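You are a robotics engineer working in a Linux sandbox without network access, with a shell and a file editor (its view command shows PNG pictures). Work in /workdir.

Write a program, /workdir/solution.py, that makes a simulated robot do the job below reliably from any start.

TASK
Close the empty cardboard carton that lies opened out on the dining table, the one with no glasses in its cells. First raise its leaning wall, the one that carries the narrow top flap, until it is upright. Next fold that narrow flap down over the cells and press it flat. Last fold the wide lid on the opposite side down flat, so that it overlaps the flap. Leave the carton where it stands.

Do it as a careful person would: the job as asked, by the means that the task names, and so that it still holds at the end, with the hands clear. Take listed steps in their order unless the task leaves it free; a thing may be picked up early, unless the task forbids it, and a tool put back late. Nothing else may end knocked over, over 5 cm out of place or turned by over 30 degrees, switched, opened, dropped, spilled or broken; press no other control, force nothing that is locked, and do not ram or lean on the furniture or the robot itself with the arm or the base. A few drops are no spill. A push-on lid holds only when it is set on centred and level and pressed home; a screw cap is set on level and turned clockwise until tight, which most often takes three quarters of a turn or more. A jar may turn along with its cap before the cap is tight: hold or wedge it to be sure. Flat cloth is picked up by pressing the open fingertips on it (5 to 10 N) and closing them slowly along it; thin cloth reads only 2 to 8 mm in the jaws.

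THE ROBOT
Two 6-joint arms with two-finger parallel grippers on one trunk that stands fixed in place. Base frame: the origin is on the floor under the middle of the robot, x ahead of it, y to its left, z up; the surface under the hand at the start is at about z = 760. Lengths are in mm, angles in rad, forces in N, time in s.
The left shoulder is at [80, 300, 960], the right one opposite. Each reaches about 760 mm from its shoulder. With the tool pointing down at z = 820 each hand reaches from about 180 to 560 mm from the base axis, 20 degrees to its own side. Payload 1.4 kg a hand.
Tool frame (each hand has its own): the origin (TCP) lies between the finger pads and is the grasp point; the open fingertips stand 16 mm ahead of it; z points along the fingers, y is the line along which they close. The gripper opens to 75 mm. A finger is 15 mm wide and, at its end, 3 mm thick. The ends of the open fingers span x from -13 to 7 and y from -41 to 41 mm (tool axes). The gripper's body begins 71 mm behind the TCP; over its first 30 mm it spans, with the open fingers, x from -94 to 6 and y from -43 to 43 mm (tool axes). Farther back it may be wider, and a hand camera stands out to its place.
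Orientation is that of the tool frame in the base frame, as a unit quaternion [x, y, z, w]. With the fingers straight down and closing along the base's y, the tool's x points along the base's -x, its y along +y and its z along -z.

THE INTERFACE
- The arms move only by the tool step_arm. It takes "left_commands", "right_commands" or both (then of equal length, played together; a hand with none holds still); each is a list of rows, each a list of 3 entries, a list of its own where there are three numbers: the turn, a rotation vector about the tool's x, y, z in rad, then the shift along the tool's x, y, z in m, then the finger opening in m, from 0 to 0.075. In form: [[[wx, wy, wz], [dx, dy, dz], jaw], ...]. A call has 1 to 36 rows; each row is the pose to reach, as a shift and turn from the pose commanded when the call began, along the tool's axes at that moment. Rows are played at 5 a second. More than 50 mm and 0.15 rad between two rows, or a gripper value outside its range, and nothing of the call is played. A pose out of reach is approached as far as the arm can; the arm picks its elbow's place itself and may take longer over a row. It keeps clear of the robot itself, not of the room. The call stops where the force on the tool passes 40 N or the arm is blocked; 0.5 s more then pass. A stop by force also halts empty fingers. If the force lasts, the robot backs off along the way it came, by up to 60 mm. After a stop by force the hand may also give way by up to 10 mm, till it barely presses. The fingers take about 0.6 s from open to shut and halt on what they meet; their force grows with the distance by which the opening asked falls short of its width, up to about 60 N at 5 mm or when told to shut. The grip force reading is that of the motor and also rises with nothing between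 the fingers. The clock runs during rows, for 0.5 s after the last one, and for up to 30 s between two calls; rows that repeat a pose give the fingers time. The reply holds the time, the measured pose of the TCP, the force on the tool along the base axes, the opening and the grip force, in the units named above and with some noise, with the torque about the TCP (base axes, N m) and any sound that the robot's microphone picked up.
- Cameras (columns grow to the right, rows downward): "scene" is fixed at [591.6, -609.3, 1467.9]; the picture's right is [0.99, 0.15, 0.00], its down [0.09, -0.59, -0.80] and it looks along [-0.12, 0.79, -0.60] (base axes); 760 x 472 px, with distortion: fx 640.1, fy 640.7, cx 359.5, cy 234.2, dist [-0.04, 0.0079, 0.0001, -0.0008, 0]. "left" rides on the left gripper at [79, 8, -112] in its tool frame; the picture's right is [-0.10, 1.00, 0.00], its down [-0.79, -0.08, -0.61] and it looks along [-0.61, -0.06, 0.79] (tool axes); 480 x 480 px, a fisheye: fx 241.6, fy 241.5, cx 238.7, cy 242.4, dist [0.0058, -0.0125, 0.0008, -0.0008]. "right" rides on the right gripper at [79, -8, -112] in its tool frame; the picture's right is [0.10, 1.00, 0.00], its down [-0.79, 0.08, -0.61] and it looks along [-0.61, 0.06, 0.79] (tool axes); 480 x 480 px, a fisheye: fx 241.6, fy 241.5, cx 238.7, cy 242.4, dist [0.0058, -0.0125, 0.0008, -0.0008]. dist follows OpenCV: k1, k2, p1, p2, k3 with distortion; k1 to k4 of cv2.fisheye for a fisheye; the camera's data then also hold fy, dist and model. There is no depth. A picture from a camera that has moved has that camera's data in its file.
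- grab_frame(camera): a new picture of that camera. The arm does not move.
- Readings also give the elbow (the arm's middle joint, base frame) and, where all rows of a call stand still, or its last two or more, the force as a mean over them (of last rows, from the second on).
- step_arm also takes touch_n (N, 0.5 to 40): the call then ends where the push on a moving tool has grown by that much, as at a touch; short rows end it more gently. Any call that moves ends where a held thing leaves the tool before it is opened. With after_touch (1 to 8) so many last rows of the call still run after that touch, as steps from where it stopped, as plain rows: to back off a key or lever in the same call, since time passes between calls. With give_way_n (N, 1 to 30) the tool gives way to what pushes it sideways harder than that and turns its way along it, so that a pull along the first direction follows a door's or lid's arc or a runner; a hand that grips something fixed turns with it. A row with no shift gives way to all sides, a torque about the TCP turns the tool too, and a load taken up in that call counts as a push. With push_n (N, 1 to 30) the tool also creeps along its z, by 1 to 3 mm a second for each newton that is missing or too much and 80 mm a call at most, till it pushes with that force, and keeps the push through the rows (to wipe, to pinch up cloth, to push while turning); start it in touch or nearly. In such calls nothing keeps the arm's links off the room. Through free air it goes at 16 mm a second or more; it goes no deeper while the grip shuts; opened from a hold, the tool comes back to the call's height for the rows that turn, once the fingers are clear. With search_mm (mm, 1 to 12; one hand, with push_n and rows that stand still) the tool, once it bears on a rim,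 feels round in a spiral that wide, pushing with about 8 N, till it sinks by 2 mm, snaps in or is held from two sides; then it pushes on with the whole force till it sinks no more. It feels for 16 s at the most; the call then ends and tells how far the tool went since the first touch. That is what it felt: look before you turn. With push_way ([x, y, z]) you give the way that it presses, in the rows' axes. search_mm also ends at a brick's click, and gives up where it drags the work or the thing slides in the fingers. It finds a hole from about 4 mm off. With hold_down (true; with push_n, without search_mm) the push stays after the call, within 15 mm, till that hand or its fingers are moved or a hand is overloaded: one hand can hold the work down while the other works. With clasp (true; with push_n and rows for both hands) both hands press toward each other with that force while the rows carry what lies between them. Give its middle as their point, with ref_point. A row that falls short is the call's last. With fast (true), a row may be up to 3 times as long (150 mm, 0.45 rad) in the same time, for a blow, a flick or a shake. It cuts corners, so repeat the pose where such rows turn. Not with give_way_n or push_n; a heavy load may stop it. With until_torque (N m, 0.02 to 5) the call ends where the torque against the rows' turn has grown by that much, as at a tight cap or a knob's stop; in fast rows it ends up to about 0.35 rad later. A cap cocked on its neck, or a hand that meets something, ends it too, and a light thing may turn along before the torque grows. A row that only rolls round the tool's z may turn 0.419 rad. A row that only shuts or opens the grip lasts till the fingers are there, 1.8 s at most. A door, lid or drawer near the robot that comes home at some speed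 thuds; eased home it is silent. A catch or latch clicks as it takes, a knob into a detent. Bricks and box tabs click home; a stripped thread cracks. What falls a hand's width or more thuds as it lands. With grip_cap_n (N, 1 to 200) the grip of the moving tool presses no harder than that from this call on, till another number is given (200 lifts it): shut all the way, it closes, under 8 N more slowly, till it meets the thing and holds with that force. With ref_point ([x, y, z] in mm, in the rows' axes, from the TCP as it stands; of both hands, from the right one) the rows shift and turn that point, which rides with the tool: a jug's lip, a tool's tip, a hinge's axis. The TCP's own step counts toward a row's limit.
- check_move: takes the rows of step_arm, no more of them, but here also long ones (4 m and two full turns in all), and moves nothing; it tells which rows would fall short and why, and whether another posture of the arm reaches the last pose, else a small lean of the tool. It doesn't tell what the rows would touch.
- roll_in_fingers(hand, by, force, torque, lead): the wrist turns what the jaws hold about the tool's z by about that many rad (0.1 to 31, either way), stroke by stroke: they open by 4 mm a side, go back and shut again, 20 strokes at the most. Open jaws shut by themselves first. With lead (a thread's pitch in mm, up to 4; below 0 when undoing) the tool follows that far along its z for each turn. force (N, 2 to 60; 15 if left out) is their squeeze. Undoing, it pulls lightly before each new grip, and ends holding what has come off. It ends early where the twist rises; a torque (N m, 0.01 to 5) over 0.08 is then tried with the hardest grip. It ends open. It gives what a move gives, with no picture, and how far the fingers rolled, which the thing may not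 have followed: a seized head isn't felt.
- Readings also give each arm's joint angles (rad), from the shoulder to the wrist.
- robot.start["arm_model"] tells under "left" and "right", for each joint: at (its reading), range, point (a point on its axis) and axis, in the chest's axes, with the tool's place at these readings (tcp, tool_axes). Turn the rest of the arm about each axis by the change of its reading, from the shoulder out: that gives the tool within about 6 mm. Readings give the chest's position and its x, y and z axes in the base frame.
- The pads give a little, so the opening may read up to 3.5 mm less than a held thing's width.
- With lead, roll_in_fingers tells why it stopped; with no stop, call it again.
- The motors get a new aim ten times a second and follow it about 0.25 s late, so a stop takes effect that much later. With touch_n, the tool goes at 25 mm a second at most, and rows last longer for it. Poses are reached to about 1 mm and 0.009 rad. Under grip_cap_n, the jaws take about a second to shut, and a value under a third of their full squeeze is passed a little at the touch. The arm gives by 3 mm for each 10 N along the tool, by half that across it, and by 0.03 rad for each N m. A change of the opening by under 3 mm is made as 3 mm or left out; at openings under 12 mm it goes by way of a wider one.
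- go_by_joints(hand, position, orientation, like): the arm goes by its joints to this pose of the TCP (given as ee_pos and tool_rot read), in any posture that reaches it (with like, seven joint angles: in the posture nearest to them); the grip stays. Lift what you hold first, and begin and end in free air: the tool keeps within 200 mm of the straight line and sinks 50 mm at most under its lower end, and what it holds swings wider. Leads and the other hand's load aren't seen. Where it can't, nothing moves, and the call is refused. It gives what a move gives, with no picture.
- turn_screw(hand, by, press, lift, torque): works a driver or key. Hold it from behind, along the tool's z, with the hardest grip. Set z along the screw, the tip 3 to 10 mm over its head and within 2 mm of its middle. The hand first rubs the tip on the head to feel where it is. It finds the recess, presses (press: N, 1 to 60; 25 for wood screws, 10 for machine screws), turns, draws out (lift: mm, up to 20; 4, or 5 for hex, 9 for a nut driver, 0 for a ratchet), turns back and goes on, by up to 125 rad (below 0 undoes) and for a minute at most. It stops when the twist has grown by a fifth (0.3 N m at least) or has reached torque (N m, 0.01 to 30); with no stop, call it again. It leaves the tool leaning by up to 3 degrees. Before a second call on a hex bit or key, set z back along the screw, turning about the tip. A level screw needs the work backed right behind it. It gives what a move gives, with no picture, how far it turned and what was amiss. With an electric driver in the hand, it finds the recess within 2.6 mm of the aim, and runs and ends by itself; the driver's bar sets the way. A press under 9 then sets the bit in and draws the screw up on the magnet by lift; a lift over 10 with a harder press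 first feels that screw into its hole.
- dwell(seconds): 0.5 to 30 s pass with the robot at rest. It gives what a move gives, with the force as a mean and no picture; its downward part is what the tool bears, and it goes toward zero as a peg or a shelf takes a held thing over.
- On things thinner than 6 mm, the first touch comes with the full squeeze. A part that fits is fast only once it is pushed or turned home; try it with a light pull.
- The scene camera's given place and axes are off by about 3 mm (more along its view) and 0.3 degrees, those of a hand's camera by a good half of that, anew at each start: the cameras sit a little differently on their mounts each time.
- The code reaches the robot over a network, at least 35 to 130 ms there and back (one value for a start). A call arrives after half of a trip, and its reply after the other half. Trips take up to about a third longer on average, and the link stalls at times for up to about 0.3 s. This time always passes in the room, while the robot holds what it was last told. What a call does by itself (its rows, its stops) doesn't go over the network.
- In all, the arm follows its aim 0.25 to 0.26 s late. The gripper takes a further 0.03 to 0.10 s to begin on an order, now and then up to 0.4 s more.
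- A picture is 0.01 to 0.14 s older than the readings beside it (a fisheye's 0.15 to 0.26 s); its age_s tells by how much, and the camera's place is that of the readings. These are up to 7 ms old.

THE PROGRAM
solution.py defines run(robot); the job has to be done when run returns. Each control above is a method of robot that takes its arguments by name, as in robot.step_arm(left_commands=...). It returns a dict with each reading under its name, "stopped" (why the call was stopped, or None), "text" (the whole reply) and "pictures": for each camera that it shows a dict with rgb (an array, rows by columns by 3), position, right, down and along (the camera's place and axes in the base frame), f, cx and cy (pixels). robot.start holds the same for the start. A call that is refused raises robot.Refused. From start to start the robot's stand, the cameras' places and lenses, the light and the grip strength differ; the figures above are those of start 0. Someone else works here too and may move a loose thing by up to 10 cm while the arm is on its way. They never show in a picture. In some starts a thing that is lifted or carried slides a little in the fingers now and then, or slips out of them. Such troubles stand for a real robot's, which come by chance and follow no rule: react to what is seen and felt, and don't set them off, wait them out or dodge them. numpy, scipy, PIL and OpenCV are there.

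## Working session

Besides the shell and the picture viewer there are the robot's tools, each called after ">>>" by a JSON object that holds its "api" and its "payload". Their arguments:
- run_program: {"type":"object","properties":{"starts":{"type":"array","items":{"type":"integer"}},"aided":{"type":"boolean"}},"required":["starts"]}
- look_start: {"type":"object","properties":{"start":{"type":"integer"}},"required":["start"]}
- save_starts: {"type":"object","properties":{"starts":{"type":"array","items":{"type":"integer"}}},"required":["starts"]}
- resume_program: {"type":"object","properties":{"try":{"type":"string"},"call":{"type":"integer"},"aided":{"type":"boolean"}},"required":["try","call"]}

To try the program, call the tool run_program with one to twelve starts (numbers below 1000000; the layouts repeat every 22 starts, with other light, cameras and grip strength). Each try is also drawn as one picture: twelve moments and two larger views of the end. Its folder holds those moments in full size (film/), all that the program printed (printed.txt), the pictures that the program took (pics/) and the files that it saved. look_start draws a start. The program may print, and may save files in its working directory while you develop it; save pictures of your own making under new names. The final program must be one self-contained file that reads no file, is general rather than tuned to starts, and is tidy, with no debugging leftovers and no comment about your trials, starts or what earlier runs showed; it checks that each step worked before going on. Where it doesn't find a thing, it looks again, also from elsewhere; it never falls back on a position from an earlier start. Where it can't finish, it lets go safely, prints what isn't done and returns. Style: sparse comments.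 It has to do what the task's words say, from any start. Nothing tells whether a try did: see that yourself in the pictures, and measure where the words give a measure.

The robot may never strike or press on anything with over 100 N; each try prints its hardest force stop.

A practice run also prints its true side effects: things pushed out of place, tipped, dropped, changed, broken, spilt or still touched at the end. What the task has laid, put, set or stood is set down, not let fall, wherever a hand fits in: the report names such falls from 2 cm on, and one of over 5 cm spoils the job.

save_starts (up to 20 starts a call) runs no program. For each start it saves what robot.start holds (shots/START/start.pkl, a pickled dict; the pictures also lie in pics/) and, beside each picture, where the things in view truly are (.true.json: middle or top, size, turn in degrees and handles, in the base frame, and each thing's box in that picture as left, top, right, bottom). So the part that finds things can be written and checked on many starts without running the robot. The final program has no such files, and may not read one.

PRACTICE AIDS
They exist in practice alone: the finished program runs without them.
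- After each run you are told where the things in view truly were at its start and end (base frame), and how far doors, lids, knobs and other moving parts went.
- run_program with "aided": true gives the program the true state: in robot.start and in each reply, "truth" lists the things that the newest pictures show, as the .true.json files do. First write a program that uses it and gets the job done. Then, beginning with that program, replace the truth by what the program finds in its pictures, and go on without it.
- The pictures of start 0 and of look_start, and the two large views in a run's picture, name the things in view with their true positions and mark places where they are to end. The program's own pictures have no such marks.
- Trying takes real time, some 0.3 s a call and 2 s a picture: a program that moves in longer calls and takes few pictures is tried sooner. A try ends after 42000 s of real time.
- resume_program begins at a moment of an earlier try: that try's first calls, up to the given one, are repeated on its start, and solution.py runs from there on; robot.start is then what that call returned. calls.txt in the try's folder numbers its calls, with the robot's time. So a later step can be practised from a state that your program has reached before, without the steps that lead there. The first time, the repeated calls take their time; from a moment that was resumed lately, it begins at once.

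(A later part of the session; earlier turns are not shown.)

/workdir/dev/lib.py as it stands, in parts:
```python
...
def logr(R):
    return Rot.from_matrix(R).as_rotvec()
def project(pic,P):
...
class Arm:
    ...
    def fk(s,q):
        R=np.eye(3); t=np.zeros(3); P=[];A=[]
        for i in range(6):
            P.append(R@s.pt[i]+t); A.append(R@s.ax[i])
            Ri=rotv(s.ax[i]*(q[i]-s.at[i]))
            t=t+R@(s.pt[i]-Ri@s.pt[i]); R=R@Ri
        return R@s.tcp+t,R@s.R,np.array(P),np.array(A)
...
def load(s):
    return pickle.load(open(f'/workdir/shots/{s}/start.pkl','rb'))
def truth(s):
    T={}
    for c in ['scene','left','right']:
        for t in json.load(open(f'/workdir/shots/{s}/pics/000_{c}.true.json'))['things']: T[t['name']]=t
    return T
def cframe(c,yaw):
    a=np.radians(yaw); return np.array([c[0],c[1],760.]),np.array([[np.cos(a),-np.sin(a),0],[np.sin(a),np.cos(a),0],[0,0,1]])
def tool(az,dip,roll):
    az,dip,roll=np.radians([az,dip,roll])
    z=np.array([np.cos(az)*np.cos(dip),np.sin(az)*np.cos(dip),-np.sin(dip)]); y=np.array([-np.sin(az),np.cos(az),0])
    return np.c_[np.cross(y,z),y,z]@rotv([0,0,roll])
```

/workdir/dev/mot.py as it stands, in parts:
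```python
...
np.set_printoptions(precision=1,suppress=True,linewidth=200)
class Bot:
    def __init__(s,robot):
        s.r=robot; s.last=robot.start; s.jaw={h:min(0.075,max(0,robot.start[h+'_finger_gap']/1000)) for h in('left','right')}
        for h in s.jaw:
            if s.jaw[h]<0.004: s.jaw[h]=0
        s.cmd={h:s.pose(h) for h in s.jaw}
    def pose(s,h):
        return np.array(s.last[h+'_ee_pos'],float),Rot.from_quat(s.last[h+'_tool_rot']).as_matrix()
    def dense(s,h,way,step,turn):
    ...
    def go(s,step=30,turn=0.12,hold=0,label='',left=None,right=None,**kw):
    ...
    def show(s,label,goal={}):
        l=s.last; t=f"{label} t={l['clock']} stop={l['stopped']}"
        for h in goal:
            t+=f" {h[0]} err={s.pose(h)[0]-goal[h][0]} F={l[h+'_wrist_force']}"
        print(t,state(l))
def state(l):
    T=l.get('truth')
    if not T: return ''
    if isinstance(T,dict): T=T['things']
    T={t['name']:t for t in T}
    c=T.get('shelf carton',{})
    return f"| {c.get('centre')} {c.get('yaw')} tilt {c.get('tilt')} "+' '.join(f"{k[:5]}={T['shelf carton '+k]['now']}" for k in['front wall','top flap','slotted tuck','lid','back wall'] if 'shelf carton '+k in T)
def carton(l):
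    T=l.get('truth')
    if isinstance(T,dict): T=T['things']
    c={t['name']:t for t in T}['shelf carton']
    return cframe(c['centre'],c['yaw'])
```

View /workdir/v/z.png

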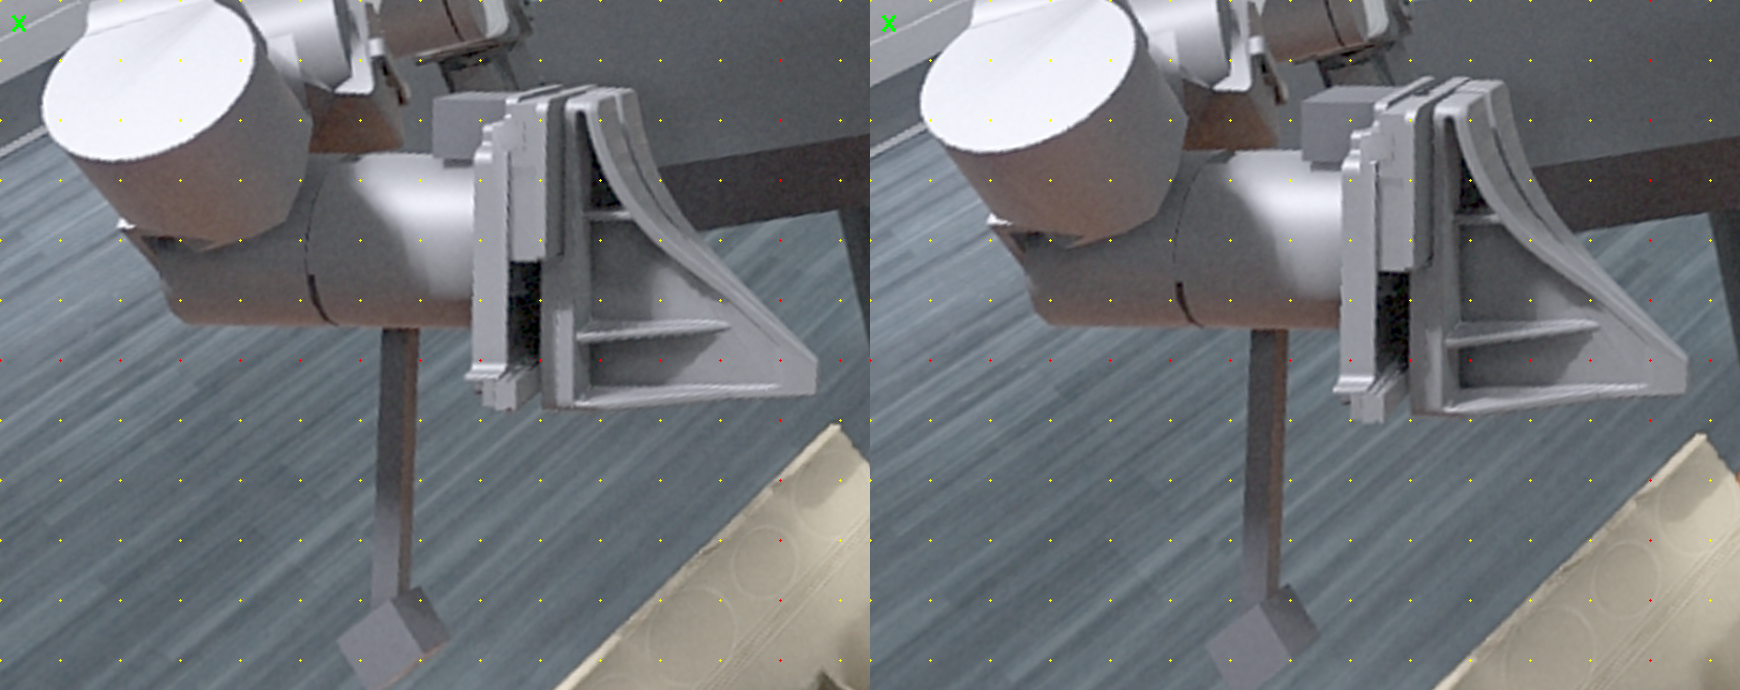

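```bash
cd /workdir/dev; cat > ov.py <<'EOF'
from lib import *
ims=[]
for s in [7,12,13,9]:
    d=load(s); pic=d['pictures']['scene']; c=truth(s)['shelf carton']; o,C=cframe(c['centre'],c['yaw'])
    S=3
    uu,vv=np.meshgrid(np.arange(-130,130,1/S),np.arange(-110,110,1/S))
    P=np.stack([uu,vv,0*uu+65.5],-1)
    U=project(pic,o+P@C.T).astype('float32')
    im=np.clip((pic['rgb'][...,::-1]/255.)**0.8*255,0,255).astype('uint8')
    o=cv2.remap(im,U[...,0],U[...,1],cv2.INTER_CUBIC)
    for u in (-103,-52,0,52,103):
        for v in (-81,-27,27,81):
            cv2.circle(o,((u+130)*S,(v+110)*S),2,(255,0,0),-1)
    ims.append(o)
cv2.imwrite('../v/z.png',np.vstack([np.hstack(ims[:2]),np.hstack(ims[2:])]))
EOF
python3 ov.py
```

```text
(no output)
```

View /workdir/v/z.png

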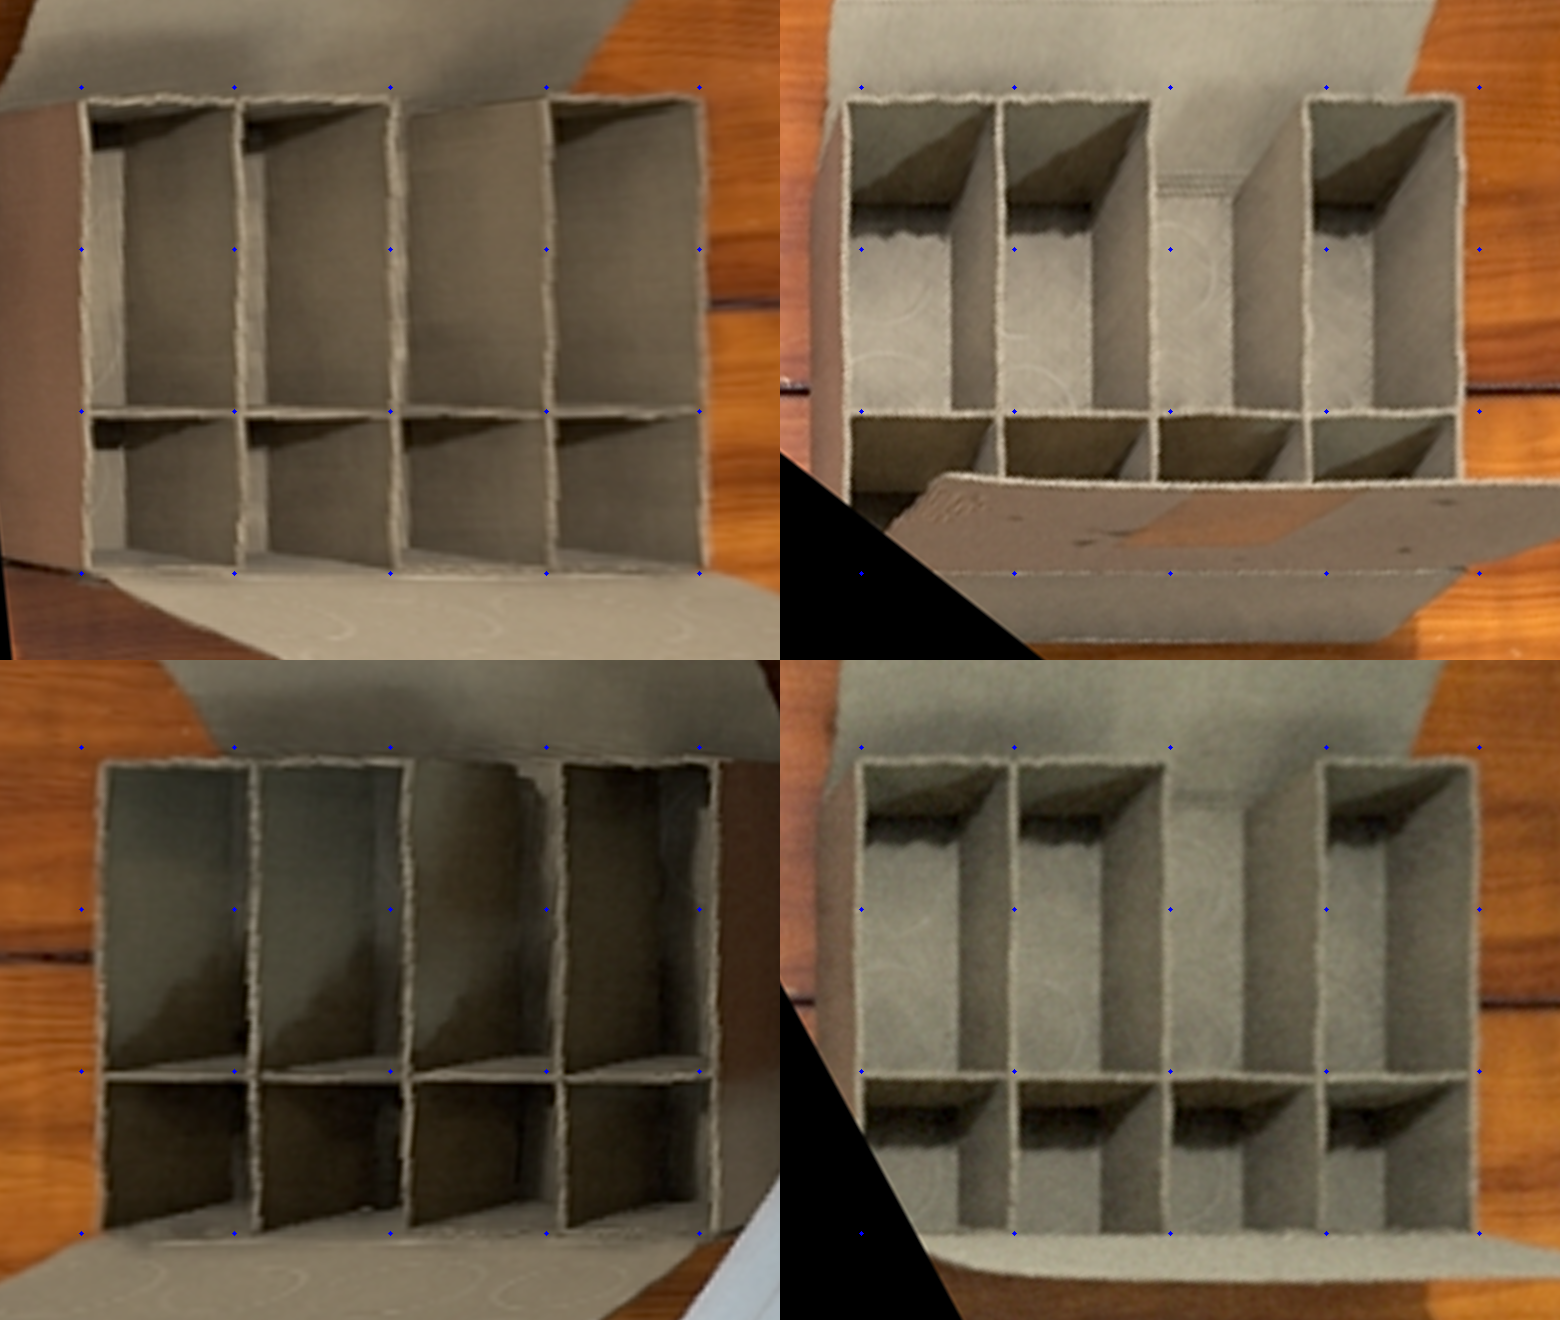

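```bash
cd /workdir; cat > solution.py <<'EOF'
import sys; sys.path.insert(0,'/workdir/dev')
from mot import *
def run(robot):
    b=Bot(robot); o,C=carton(robot.start); azv=np.degrees(np.arctan2(C[1,1],C[0,1]))
    b.jaw={'left':0,'right':0.028}
    R=tool(azv,22,-90); H=tool(azv+90,50,0)
    def tip(P,R): return (o+C@np.array(P,float)-16*R[:,2],R)
    def tcp(P,R): return (o+C@np.array(P,float),R)
    b.go(left=[tip((30,-230,110),R)],right=[tcp((130,27,140),H)],hold=3,label='pre')
    b.go(left=[tip((30,-170,40),R)],right=[tcp((80,27,90),H)],hold=3,label='low')
    b.go(right=[tcp((80,27,60),H)],step=8,hold=3,label='in')
    b.jaw['right']=0
    b.go(right=[tcp((80,27,60),H)],hold=6,grip_cap_n=20,label='pinch'); print(b.last['right_finger_gap'],b.last['right_finger_force'])
    b.go(right=[tcp((80,27,58),H)],hold=3,label='down')
    def wall(a,r=55,off=3):
        a=np.radians(a); return (30,-82-r*np.sin(a)-off*np.cos(a),2+r*np.cos(a)-off*np.sin(a))
    def flap(a,r=42,off=3):
        a=np.radians(a); return (30,-82+r*np.cos(a)-off*np.sin(a),67.5+r*np.sin(a)+off*np.cos(a))
    rr=[b.cmd['right']]
    b.go(left=[tip(wall(52),R)],right=rr,step=10,hold=3,label='near')
    for a in [40,30,20,10,5,0,-2,-4]:
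        b.go(left=[tip(wall(a),R)],right=rr,step=4,hold=3,label=f'wall {a}')
    robot.grab_frame(camera='right')
    b.go(left=[tip(wall(30),R)],step=6,hold=3,label='back')
    b.last=robot.dwell(seconds=5); print(state(b.last))
    R=tool(azv,35,-90)
    b.go(left=[tip(flap(130),R)],step=10,hold=3,label='to flap')
    for a in [100,90,80,70,55,40,25,15,10,5,0,-3,-6]:
        b.go(left=[tip(flap(a),R)],right=rr,step=4,hold=3,label=f'flap {a}')
    robot.grab_frame(camera='right')
    b.go(left=[tip(flap(20),R),tip(flap(50),R),tip(flap(90),R)],step=5,hold=3,label='off flap')
    b.last=robot.dwell(seconds=5); print(state(b.last))
    robot.grab_frame(camera='right')
EOF
```

```text
(no output)
```

>>> {"api": "run_program", "payload": {"starts": [1], "aided": true}}

```text
start 1: the program ran to its end; ended at 70 s after 35 calls; force stops 0; side effects: empty carton is still touched; picture: runs/005_start1/film.png
truly, at the start (base frame, mm): shelf carton front wall middle [449.0, 18.0, 785.0], turned to 45.2 degrees (shut 0.0, open 90.0); shelf carton top flap middle [419.0, 47.0, 827.0], turned to 90.0 degrees (shut 0.0, open 100.0); shelf carton lid middle [589.0, -122.0, 892.0], turned to 100.0 degrees (shut 0.0, open 100.0); round tray middle [516.0, -417.0, 772.0], turned -135.0 degrees; shelf carton slotted tuck middle [411.0, 56.0, 853.0], turned to 0.0 degrees (shut 0.0, open 80.0); shelf carton back wall middle [581.0, -114.0, 796.0], turned to 0.0 degrees (shut 0.0, open 90.0); shelf carton middle [523.0, -57.0, 793.0], turned -135.0 degrees; coaster middle [672.0, -601.0, 763.0], turned -135.0 degrees; index card middle [778.0, -495.0, 760.0], turned -131.0 degrees
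truly, at the end (base frame, mm): shelf carton front wall middle [479.0, -3.0, 795.0], turned to -0.0 degrees (shut 0.0, open 90.0); shelf carton top flap middle [497.0, -23.0, 828.0], turned to -0.0 degrees (shut 0.0, open 100.0); shelf carton lid middle [599.0, -131.0, 892.0], turned to 100.3 degrees (shut 0.0, open 100.0); shelf carton middle [535.0, -63.0, 793.0], turned -136.0 degrees; shelf carton slotted tuck middle [515.0, -42.0, 818.0], turned to 0.1 degrees (shut 0.0, open 80.0); shelf carton back wall middle [591.0, -122.0, 796.0], turned to 0.5 degrees (shut 0.0, open 90.0); round tray middle [516.0, -417.0, 772.0], turned -135.0 degrees; shot glass middle [914.0, -90.0, 794.0], turned 80.0 degrees; measuring jug middle [891.0, -325.0, 832.0], turned -145.0 degrees; table carton front wall middle [911.0, 22.0, 795.0], turned to -0.0 degrees (shut 0.0, open 90.0)
truly, parts that move: shelf carton front wall turns from 0 (shut) to 90 (open) degrees: 45.2 at the start, -0 to 46.1 on the way, -0 at the end; shelf carton top flap turns from 0 (shut) to 100 (open) degrees: 90 at the start, -0 to 90.3 on the way, -0 at the end; shelf carton lid turns from 0 (shut) to 100 (open) degrees: 100 at the start, 99.9 to 100.3 on the way, 100.3 at the end; shelf carton slotted tuck turns from 0 (shut) to 80 (open) degrees: 0 at the start, 0 to 0.1 on the way, 0.1 at the end; shelf carton back wall turns from 0 (shut) to 90 (open) degrees: 0 at the start, 0 to 0.5 on the way, 0.5 at the end; table carton front wall turns from 0 (shut) to 90 (open) degrees: -0 at the start, -0 to -0 on the way, -0 at the end
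 F=[2.9, 1.5, 3.7] | [534.0, -62.0, 793.0] -136.0 tilt 0 front=6.9 top f=90.2 slott=0.1 lid=100.1 back =0.4
flap 80 t=44.8 stop=None l err=[-0.7  1.9  1.5] F=[-3.4, 2.0, 1.1] r err=[5.8 0.9 6. ] F=[3.2, 1.2, 3.6] | [534.0, -62.0, 793.0] -136.0 tilt 0 front=3.2 top f=90.2 slott=0.1 lid=100.2 back =0.4
flap 70 t=46.4 stop=None l err=[-0.   1.7  2.5] F=[-2.8, 2.4, 1.2] r err=[5.8 0.9 6. ] F=[2.4, 0.6, 4.3] | [534.0, -62.0, 793.0] -136.0 tilt 0 front=-0.0 top f=88.3 slott=0.1 lid=100.2 back =0.4
flap 55 t=48.2 stop=None l err=[-0.2  1.8  1.8] F=[-3.1, 1.6, 1.3] r err=[5.8 1.3 5.9] F=[2.6, -0.2, 4.5] | [534.0, -62.0, 793.0] -136.0 tilt 0 front=-0.0 top f=74.1 slott=0.1 lid=100.2 back =0.4
flap 40 t=50.0 stop=None l err=[-0.9  2.5  1.9] F=[-3.3, 3.3, 1.7] r err=[6.  1.1 5.8] F=[1.9, 0.5, 3.6] | [535.0, -62.0, 793.0] -136.0 tilt 0 front=-0.0 top f=59.4 slott=0.1 lid=100.2 back =0.4
flap 25 t=51.8 stop=None l err=[-0.4  2.6  2.3] F=[-2.8, 2.1, 1.6] r err=[6.  1.1 5.8] F=[2.8, 0.1, 3.9] | [535.0, -62.0, 793.0] -136.0 tilt 0 front=-0.0 top f=41.2 slott=0.1 lid=100.2 back =0.4
flap 15 t=53.4 stop=None l err=[-1.   2.6  2.9] F=[-2.9, 1.7, 1.7] r err=[6.  1.  5.8] F=[2.7, 1.0, 3.7] | [535.0, -62.0, 793.0] -136.0 tilt 0 front=-0.0 top f=28.7 slott=0.1 lid=100.2 back =0.4
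flap 10 t=54.8 stop=None l err=[-0.4  2.1  2.4] F=[-2.2, 1.9, 2.1] r err=[6.  1.  5.8] F=[3.3, -0.2, 3.0] | [535.0, -62.0, 793.0] -136.0 tilt 0 front=-0.0 top f=19.9 slott=0.1 lid=100.2 back =0.4
flap 5 t=56.2 stop=None l err=[-0.6  1.8  2.6] F=[-2.3, 2.6, 1.2] r err=[6.  1.  5.8] F=[2.4, -0.2, 4.1] | [535.0, -62.0, 793.0] -136.0 tilt 0 front=-0.0 top f=13.7 slott=0.1 lid=100.2 back =0.4
flap 0 t=57.6 stop=None l err=[-0.7  1.2  2. ] F=[-2.7, 2.0, 1.2] r err=[6.  1.  5.8] F=[2.3, 0.2, 2.7] | [535.0, -62.0, 793.0] -136.0 tilt 0 front=-0.0 top f=5.0 slott=0.1 lid=100.2 back =0.4
flap -3 t=59.0 stop=None l err=[-0.5  0.9  2.4] F=[-2.1, 2.7, 1.1] r err=[6.  1.  5.8] F=[2.0, 1.0, 3.2] | [535.0, -62.0, 793.0] -136.0 tilt 0 front=-0.0 top f=1.1 slott=0.1 lid=100.3 back =0.4
flap -6 t=60.4 stop=None l err=[-0.1  0.8  3.6] F=[-2.7, 1.5, 2.0] r err=[6.3 0.5 5.8] F=[0.8, 0.4, 3.9] | [535.0, -63.0, 793.0] -136.0 tilt 0 front=-0.0 top f=-0.0 slott=0.1 lid=100.3 back =0.4
off flap t=64.7 stop=None l err=[ 0.1 -0.1 -5.7] F=[2.9, -3.0, -0.7] | [535.0, -63.0, 793.0] -136.0 tilt 0 front=-0.0 top f=-0.0 slott=0.1 lid=100.3 back =0.5
| [535.0, -63.0, 793.0] -136.0 tilt 0 front=-0.0 top f=-0.0 slott=0.1 lid=100.3 back =0.5
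```

```bash
cd /workdir; head -22 runs/005_start1/printed.txt | cut -c1-260; ls runs/005_start1/pics; python3 -c "
import cv2,glob,numpy as np
f=sorted(glob.glob('runs/005_start1/pics/*right.png'))[1:]
cv2.imwrite('v/z.png',np.hstack([cv2.resize((255*(cv2.imread(x)/255.)**.6).astype('uint8'),None,fx=1.3,fy=1.3) for x in f]))"
```

```text
pre t=3.6 stop=None l err=[0.7 0.2 2.4] F=[0.5, 0.5, 3.1] r err=[ 0.2 -1.8 -4.4] F=[4.0, 0.5, -0.1] | [523.0, -57.0, 793.0] -135.0 tilt 0 front=45.2 top f=90.0 slott=0.0 lid=100.0 back =0.0
low t=5.6 stop=None l err=[-1.3  2.1 -0.1] F=[0.6, 1.0, 3.8] r err=[-2.7 -2.   0.1] F=[-4.7, -1.6, 0.4] | [523.0, -57.0, 793.0] -135.0 tilt 0 front=45.2 top f=90.0 slott=0.0 lid=100.0 back =0.0
in t=7.6 stop=None r err=[ 2.5 -0.3  5.3] F=[0.8, -1.2, 1.1] | [523.0, -57.0, 793.0] -135.0 tilt 0 front=45.2 top f=90.0 slott=0.0 lid=100.0 back =0.0
pinch t=12.0 stop=None r err=[5.3 1.  4.1] F=[3.3, 0.7, 4.0] | [534.0, -62.0, 793.0] -137.0 tilt 0 front=46.0 top f=90.1 slott=0.0 lid=99.9 back =0.2
1.8 20.1
down t=13.4 stop=None r err=[5.3 1.1 5.9] F=[2.5, 1.3, 4.3] | [534.0, -62.0, 793.0] -137.0 tilt 0 front=46.0 top f=90.1 slott=0.0 lid=100.0 back =0.2
near t=15.6 stop=None l err=[ 0.5 -0.3  3.7] F=[-1.5, 1.1, 3.0] r err=[5.3 1.1 5.9] F=[2.6, -0.6, 4.2] | [534.0, -62.0, 793.0] -137.0 tilt 0 front=46.1 top f=90.1 slott=0.0 lid=100.0 back =0.2
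wall 40 t=17.4 stop=None l err=[-3.   1.7 -4.3] F=[-1.6, 0.6, -3.0] r err=[5.3 1.  5.9] F=[2.4, 0.8, 3.6] | [534.0, -62.0, 793.0] -136.0 tilt 0 front=46.1 top f=90.1 slott=0.0 lid=100.0 back =0.2
wall 30 t=19.2 stop=None l err=[-3.   2.3 -7.3] F=[-0.8, 1.6, -3.3] r err=[5.4 1.  5.9] F=[1.3, 0.4, 4.0] | [534.0, -62.0, 793.0] -137.0 tilt 0 front=45.9 top f=90.2 slott=0.0 lid=100.0 back =0.3
wall 20 t=21.0 stop=None l err=[-4.1  3.  -8.9] F=[-1.2, 1.4, -3.2] r err=[5.5 1.  5.9] F=[2.2, -0.2, 3.8] | [534.0, -62.0, 793.0] -137.0 tilt 0 front=39.0 top f=90.2 slott=0.0 lid=100.0 back =0.3
wall 10 t=22.8 stop=None l err=[-3.7  3.5 -8.5] F=[-1.2, 1.2, -3.0] r err=[5.6 1.  6. ] F=[1.9, 0.0, 3.4] | [534.0, -62.0, 793.0] -136.0 tilt 0 front=29.4 top f=90.2 slott=0.0 lid=100.0 back =0.3
wall 5 t=24.4 stop=None l err=[-3.4  3.3 -7.5] F=[-0.8, 1.4, -1.6] r err=[5.6 1.  6. ] F=[1.9, 0.4, 4.2] | [534.0, -62.0, 793.0] -136.0 tilt 0 front=23.7 top f=90.2 slott=0.0 lid=100.0 back =0.3
wall 0 t=26.0 stop=None l err=[-2.5  2.9 -6. ] F=[0.5, 1.5, -1.5] r err=[5.6 1.  6. ] F=[1.9, 0.4, 4.0] | [534.0, -62.0, 793.0] -136.0 tilt 0 front=17.2 top f=90.2 slott=0.0 lid=100.0 back =0.3
wall -2 t=27.4 stop=None l err=[-2.   2.9 -4.7] F=[-0.2, 2.2, -1.2] r err=[5.6 0.9 6. ] F=[2.4, 1.2, 4.0] | [534.0, -62.0, 793.0] -136.0 tilt 0 front=14.5 top f=90.2 slott=0.0 lid=100.0 back =0.3
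wall -4 t=28.8 stop=None l err=[-1.6  1.8 -2.8] F=[-0.4, 2.6, -0.5] r err=[5.7 0.9 6. ] F=[1.7, 0.5, 2.9] | [534.0, -62.0, 793.0] -136.0 tilt 0 front=10.8 top f=90.3 slott=0.0 lid=100.1 back =0.3
back t=31.3 stop=None l err=[ 2.4 -1.5  0.4] F=[0.6, -1.4, 0.8] | [534.0, -62.0, 793.0] -136.0 tilt 0 front=10.8 top f=90.3 slott=0.1 lid=100.1 back =0.3
| [534.0, -62.0, 793.0] -136.0 tilt 0 front=10.9 top f=90.3 slott=0.1 lid=100.1 back =0.3
to flap t=39.2 stop=None l err=[-1.7  1.2 -5.8] F=[-0.6, -0.3, -1.9] | [534.0, -62.0, 793.0] -136.0 tilt 0 front=10.9 top f=90.3 slott=0.1 lid=100.1 back =0.3
flap 100 t=41.6 stop=None l err=[-1.4  1.7 -0.4] F=[-2.3, 1.6, -0.3] r err=[5.8 0.9 6. ] F=[1.7, 0.8, 4.1] | [534.0, -62.0, 793.0] -136.0 tilt 0 front=10.9 top f=90.3 slott=0.1 lid=100.1 back =0.4
flap 90 t=43.2 stop=None l err=[-1.1  1.4  1.8] F=[-3.1, 2.7, 0.2] r err=[5.8 0.9 6. ] F=[2.9, 1.5, 3.7] | [534.0, -62.0, 793.0] -136.0 tilt 0 front=6.9 top f=90.2 slott=0.1 lid=100.1 back =0.4
flap 80 t=44.8 stop=None l err=[-0.7  1.9  1.5] F=[-3.4, 2.0, 1.1] r err=[5.8 0.9 6. ] F=[3.2, 1.2, 3.6] | [534.0, -62.0, 793.0] -136.0 tilt 0 front=3.2 top f=90.2 slott=0.1 lid=100.2 back =0.4
flap 70 t=46.4 stop=None l err=[-0.   1.7  2.5] F=[-2.8, 2.4, 1.2] r err=[5.8 0.9 6. ] F=[2.4, 0.6, 4.3] | [534.0, -62.0, 793.0] -136.0 tilt 0 front=-0.0 top f=88.3 slott=0.1 lid=100.2 back =0.4
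000_left.json
000_left.png
000_right.json
000_right.png
000_scene.json
000_scene.png
020_right.json
020_right.png
041_right.json
041_right.png
046_right.json
046_right.png
```

View /workdir/runs/005_start1/film.png

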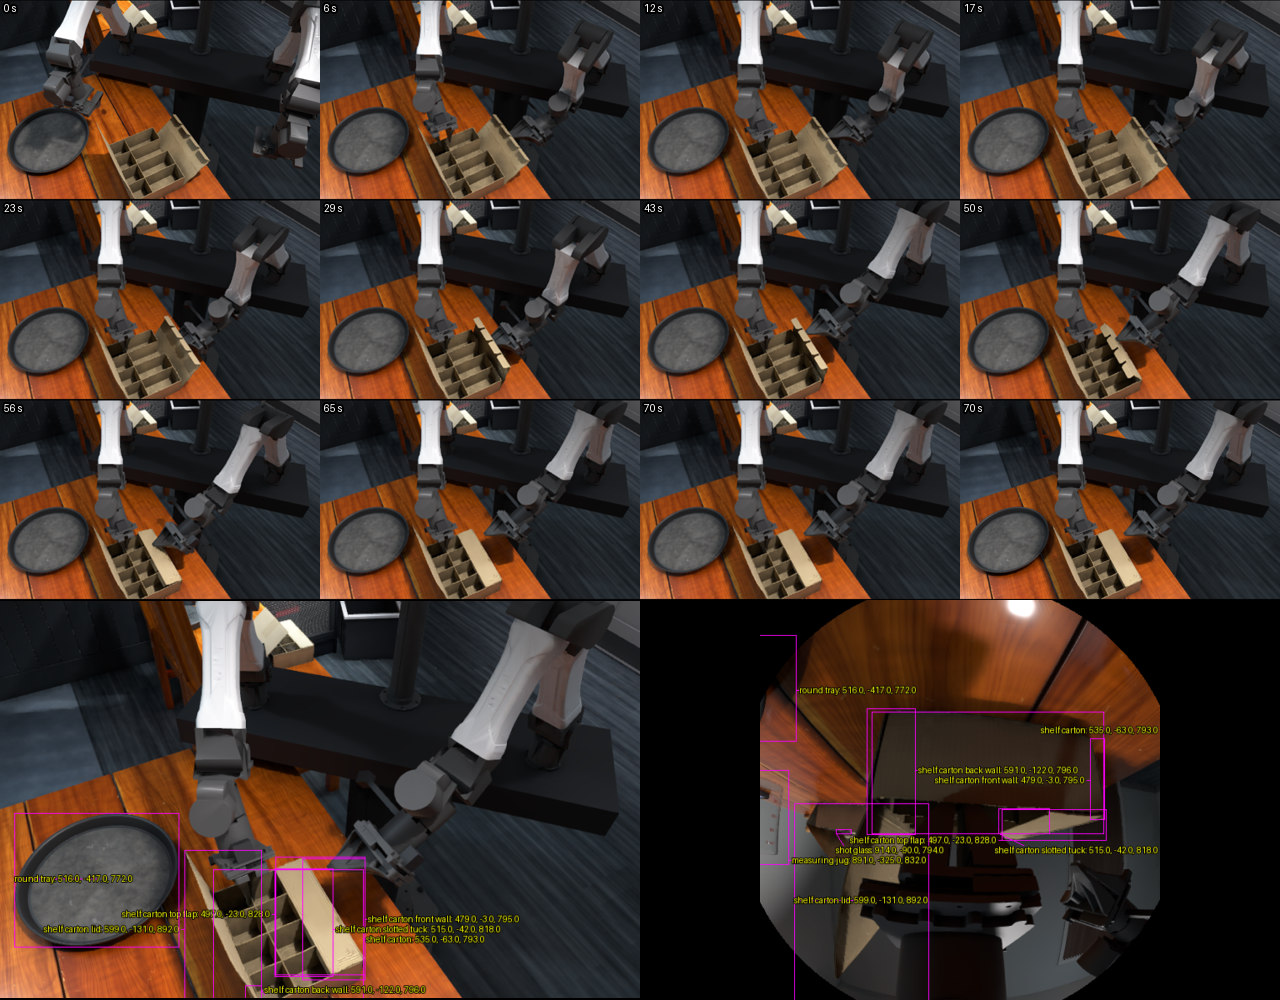

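View /workdir/v/z.png

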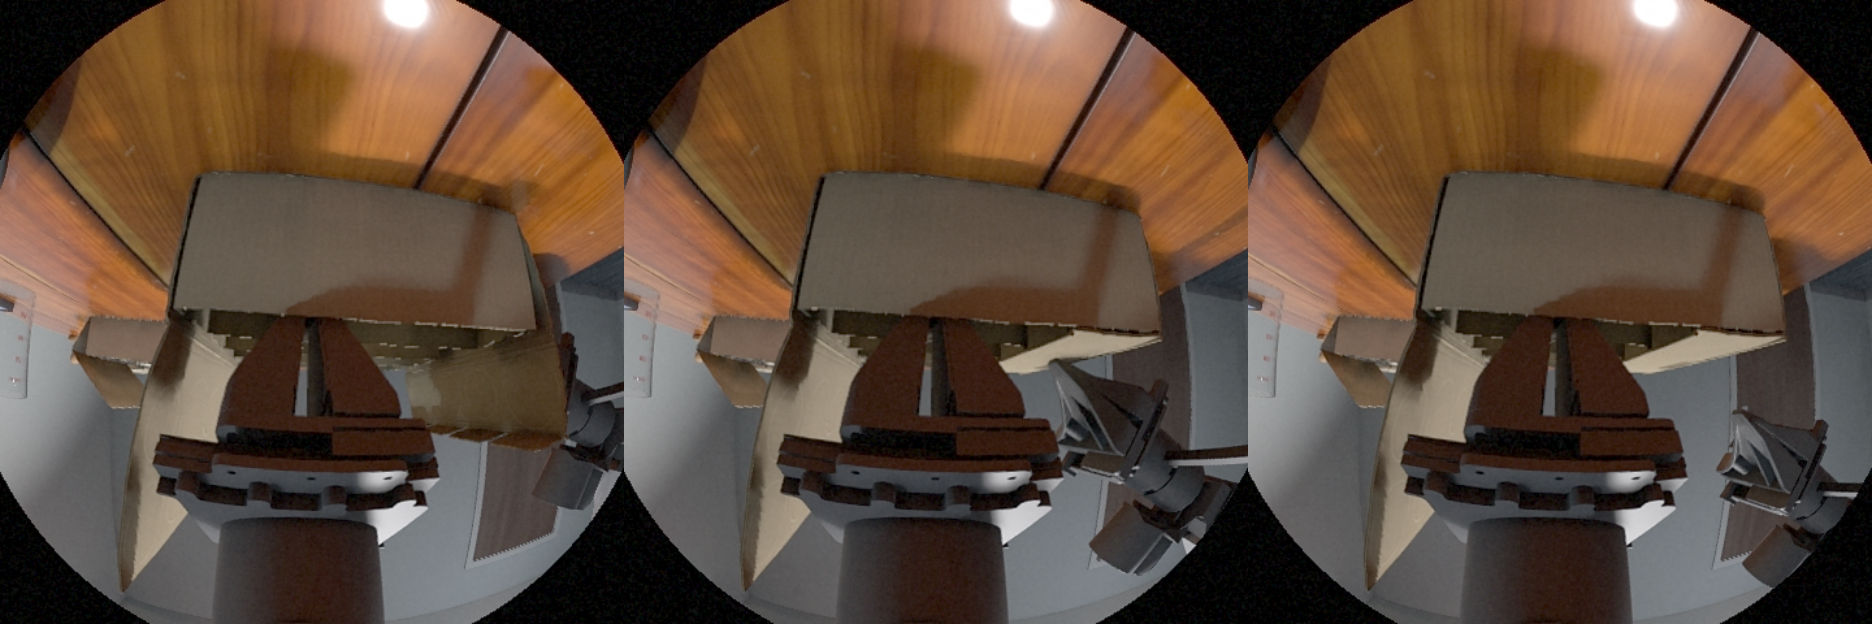

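```bash
cd /workdir/dev; cat >> lib.py <<'EOF'
def loadpic(f):
    p=json.load(open(f.replace('.png','.json'))); p['rgb']=cv2.imread(f)[...,::-1].copy()
    for k in('position','right','down','along'): p[k]=np.array(p[k])
    return p
EOF
cat > ov2.py <<'EOF'
from lib import *
pic=loadpic('../runs/005_start1/pics/046_right.png'); o,C=cframe((535,-63),-136.4)
S=3; im=cv2.resize((255*(pic['rgb'][...,::-1]/255.)**.55).astype('uint8'),None,fx=S,fy=S,interpolation=cv2.INTER_CUBIC)
def line(a,b,col=(0,255,0)):
    P=np.linspace(a,b,20); U=(project(pic,o+P@C.T)+.5)*S-.5
    for u in U: cv2.circle(im,tuple(u.round().astype(int)),1,col,-1)
line((104,-78,0),(104,81,0));line((104,-78,65.5),(104,81,65.5));line((104,81,0),(104,81,65.5));line((104,-82,0),(104,-82,65.5))
line((104,27,65.5),(-104,27,65.5),(0,0,255)); line((104,82,70),(104,104,194))
print((pic['position']-o)@C)
cv2.imwrite('../v/z.png',im[300:1440,200:1440])
EOF
python3 ov2.py
```

```text
[212.31577529  29.8035495   93.5       ]
```

View /workdir/v/z.png

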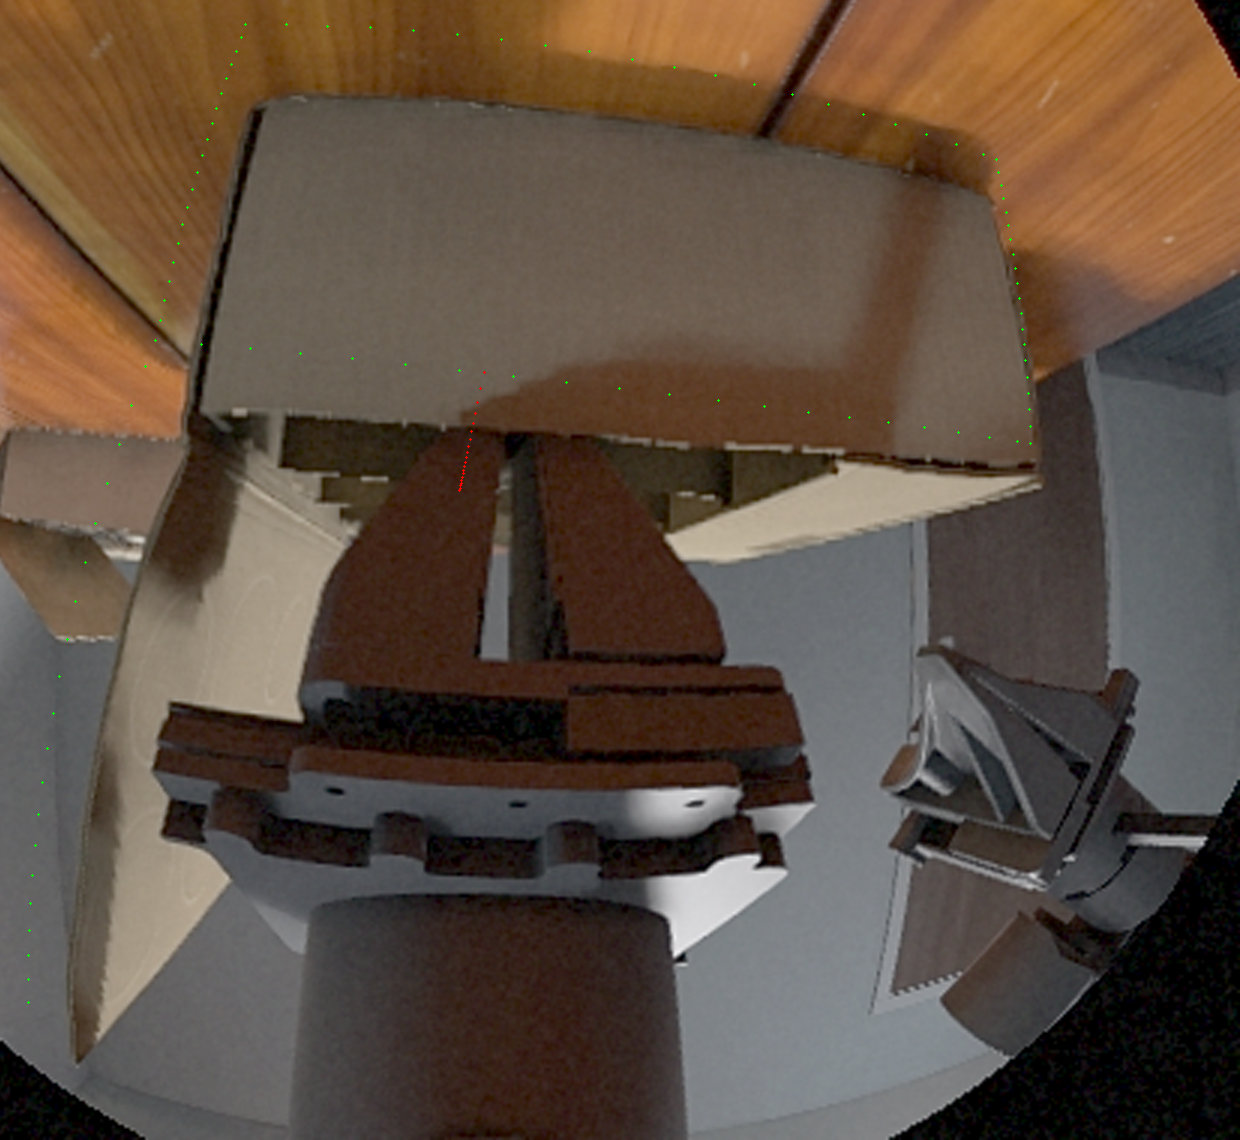

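```bash
cd /workdir; cat > solution.py <<'EOF'
import sys,os; sys.path.insert(0,'/workdir/dev')
from mot import *
def run(robot):
    b=Bot(robot); o,C=carton(robot.start); azv=np.degrees(np.arctan2(C[1,1],C[0,1]))
    b.jaw={'left':0,'right':0.028}
    def tip(P,R): return (o+C@np.array(P,float)-16*R[:,2],R)
    def tcp(P,R): return (o+C@np.array(P,float),R)
    out=[]
    arms={h:Arm(robot.start,h) for h in('left','right')}
    def snap():
        b.last=robot.dwell(seconds=1.0); b.show('  dwell',b.cmd)
        for h in('left','right'):
            r=robot.grab_frame(camera=h); out.append((h,{k:v for k,v in r.items() if k!='pictures'},r['pictures'][h]))
            q=np.array(r[h+'_joint angles'])[[0,1,3,4,5,6]]; p,R,_,_=arms[h].fk(q); pm,Rm=b.pose(h)
            print('   ',h,'fk-read',p-pm,np.degrees(logr(Rm.T@R)),'rot err',np.degrees(logr(b.cmd[h][1].T@Rm)))
    for l,r in [(tip((30,-180,170),tool(azv,65,0)),tcp((140,0,190),tool(azv+90,70,0))),
                (tip((30,-150,150),tool(azv,50,-90)),tcp((110,27,130),tool(azv+90,65,0))),
                (tip((30,-230,110),tool(azv,22,-90)),tcp((90,27,100),tool(azv+90,50,0))),
                (tip((30,-170,40),tool(azv,22,-90)),tcp((80,27,88),tool(azv+90,50,0))),
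                (tip((30,-200,120),tool(azv,35,-90)),tcp((160,27,120),tool(azv+90,40,0)))]:
        b.go(left=[l],right=[r],hold=2,label='pose'); snap()
    pickle.dump(out,open(f'/workdir/dev/views_{int(robot.start["pictures"]["scene"]["position"][0])}.pkl','wb'))
EOF
```

```text
(no output)
```

>>> {"api": "run_program", "payload": {"starts": [1,0], "aided": true}}

```text
start 1: the program crashed; ended at 5 s after 3 calls; force stops 0; side effects: none; picture: runs/006_start1/film.png
truly, at the start (base frame, mm): shelf carton front wall middle [449.0, 18.0, 785.0], turned to 45.2 degrees (shut 0.0, open 90.0); shelf carton top flap middle [419.0, 47.0, 827.0], turned to 90.0 degrees (shut 0.0, open 100.0); shelf carton lid middle [589.0, -122.0, 892.0], turned to 100.0 degrees (shut 0.0, open 100.0); round tray middle [516.0, -417.0, 772.0], turned -135.0 degrees; shelf carton slotted tuck middle [411.0, 56.0, 853.0], turned to 0.0 degrees (shut 0.0, open 80.0); shelf carton back wall middle [581.0, -114.0, 796.0], turned to 0.0 degrees (shut 0.0, open 90.0); shelf carton middle [523.0, -57.0, 793.0], turned -135.0 degrees; coaster middle [672.0, -601.0, 763.0], turned -135.0 degrees; index card middle [778.0, -495.0, 760.0], turned -131.0 degrees
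truly, at the end (base frame, mm): shelf carton front wall middle [449.0, 18.0, 785.0], turned to 45.2 degrees (shut 0.0, open 90.0); shelf carton top flap middle [419.0, 47.0, 827.0], turned to 90.0 degrees (shut 0.0, open 100.0); shelf carton lid middle [589.0, -122.0, 892.0], turned to 100.0 degrees (shut 0.0, open 100.0); shelf carton slotted tuck middle [411.0, 56.0, 853.0], turned to 0.0 degrees (shut 0.0, open 80.0); shelf carton middle [523.0, -57.0, 793.0], turned -135.0 degrees; shelf carton back wall middle [581.0, -114.0, 796.0], turned to 0.0 degrees (shut 0.0, open 90.0); round tray middle [516.0, -417.0, 772.0], turned -135.0 degrees
truly, parts that move: shelf carton front wall turns from 0 (shut) to 90 (open) degrees: 45.2 at the start, 45.2 to 45.2 on the way, 45.2 at the end; shelf carton top flap turns from 0 (shut) to 100 (open) degrees: 90 at the start, 90 to 90 on the way, 90 at the end; shelf carton lid turns from 0 (shut) to 100 (open) degrees: 100 at the start, 100 to 100 on the way, 100 at the end; shelf carton slotted tuck turns from 0 (shut) to 80 (open) degrees: 0 at the start, 0 to 0 on the way, 0 at the end; shelf carton back wall turns from 0 (shut) to 90 (open) degrees: 0 at the start, 0 to 0 on the way, 0 at the end
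pose t=3.6 stop=None l err=[-0.7  0.1  0.3] F=[-2.1, 1.5, -2.0] r err=[-2.8 -2.9 -7.9] F=[-0.8, -0.3, -1.8] | [523.0, -57.0, 793.0] -135.0 tilt 0 front=45.2 top f=90.0 slott=0.0 lid=100.0 back =0.0
  dwell t=5.2 stop=None l err=[-0.7  0.1  0.4] F=[-1.2, 1.5, -1.9] r err=[-2.8 -2.9 -7.9] F=[-0.5, -1.4, -1.2] | [523.0, -57.0, 793.0] -135.0 tilt 0 front=45.2 top f=90.0 slott=0.0 lid=100.0 back =0.0
Traceback (most recent call last):
  File "solution.py", line 21, in run
    b.go(left=[l],right=[r],hold=2,label='pose'); snap()
                                                  ~~~~^^
  File "solution.py", line 14, in snap
    q=np.array(r[h+'_joint angles'])[[0,1,3,4,5,6]]; p,R,_,_=arms[h].fk(q); pm,Rm=b.pose(h)
               ~^^^^^^^^^^^^^^^^^^^
KeyError: 'left_joint angles'

start 0: the program crashed; ended at 5 s after 3 calls; force stops 0; side effects: none; picture: runs/006_start0/film.png
truly, at the start (base frame, mm): shelf carton front wall middle [520.0, 88.0, 785.0], turned to 45.2 degrees (shut 0.0, open 90.0); shelf carton top flap middle [490.0, 118.0, 827.0], turned to 90.0 degrees (shut 0.0, open 100.0); shelf carton lid middle [659.0, -51.0, 892.0], turned to 100.0 degrees (shut 0.0, open 100.0); shelf carton slotted tuck middle [482.0, 126.0, 853.0], turned to 0.0 degrees (shut 0.0, open 80.0); round tray middle [587.0, -346.0, 772.0], turned -135.0 degrees; shelf carton middle [594.0, 14.0, 793.0], turned -135.0 degrees; shelf carton back wall middle [652.0, -43.0, 796.0], turned to 0.0 degrees (shut 0.0, open 90.0); coaster middle [742.0, -530.0, 763.0], turned -135.0 degrees; coaster middle [665.0, -636.0, 763.0], turned -115.0 degrees
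truly, at the end (base frame, mm): shelf carton front wall middle [520.0, 88.0, 785.0], turned to 45.2 degrees (shut 0.0, open 90.0); shelf carton top flap middle [490.0, 118.0, 827.0], turned to 90.0 degrees (shut 0.0, open 100.0); shelf carton lid middle [659.0, -51.0, 892.0], turned to 100.0 degrees (shut 0.0, open 100.0); shelf carton slotted tuck middle [482.0, 126.0, 853.0], turned to 0.0 degrees (shut 0.0, open 80.0); shelf carton middle [594.0, 14.0, 793.0], turned -135.0 degrees; shelf carton back wall middle [652.0, -43.0, 796.0], turned to 0.0 degrees (shut 0.0, open 90.0); round tray middle [587.0, -346.0, 772.0], turned -135.0 degrees
truly, parts that move: shelf carton front wall turns from 0 (shut) to 90 (open) degrees: 45.2 at the start, 45.2 to 45.2 on the way, 45.2 at the end; shelf carton top flap turns from 0 (shut) to 100 (open) degrees: 90 at the start, 90 to 90 on the way, 90 at the end; shelf carton lid turns from 0 (shut) to 100 (open) degrees: 100 at the start, 100 to 100 on the way, 100 at the end; shelf carton slotted tuck turns from 0 (shut) to 80 (open) degrees: 0 at the start, 0 to 0 on the way, 0 at the end; shelf carton back wall turns from 0 (shut) to 90 (open) degrees: 0 at the start, 0 to 0 on the way, 0 at the end
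pose t=2.8 stop=None l err=[-3.   3.  -5.6] F=[-1.3, 1.6, -2.1] r err=[ 0.4 -2.9  3.1] F=[-6.7, -3.5, -2.6] | [594.0, 14.0, 793.0] -135.0 tilt 0 front=45.2 top f=90.0 slott=0.0 lid=100.0 back =0.0
  dwell t=4.4 stop=None l err=[-3.   3.  -5.6] F=[-0.1, 0.9, -2.3] r err=[ 0.4 -2.9  3.1] F=[-7.3, -3.6, -2.2] | [594.0, 14.0, 793.0] -135.0 tilt 0 front=45.2 top f=90.0 slott=0.0 lid=100.0 back =0.0
Traceback (most recent call last):
  File "solution.py", line 21, in run
    b.go(left=[l],right=[r],hold=2,label='pose'); snap()
                                                  ~~~~^^
  File "solution.py", line 14, in snap
    q=np.array(r[h+'_joint angles'])[[0,1,3,4,5,6]]; p,R,_,_=arms[h].fk(q); pm,Rm=b.pose(h)
               ~^^^^^^^^^^^^^^^^^^^
KeyError: 'left_joint angles'
```

```bash
cd /workdir; sed -i "s/out.append((h,{k:v for k,v in r.items() if k!='pictures'},r\['pictures'\]\[h\]))/out.append((h,{k:v for k,v in b.last.items() if k!='pictures'},r['pictures'][h])); r=b.last/; s/b.last=robot.dwell(seconds=1.0); b.show('  dwell',b.cmd)/pass/" solution.py; sed -i "s/print(t,state(l))/print(t,state(l) if s.verbose else '')/; s/^class Bot:/class Bot:\n    verbose=True/" dev/mot.py; sed -i "s/    out=\[\]/    out=[]; b.verbose=False/" solution.py
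```

```text
(no output)
```

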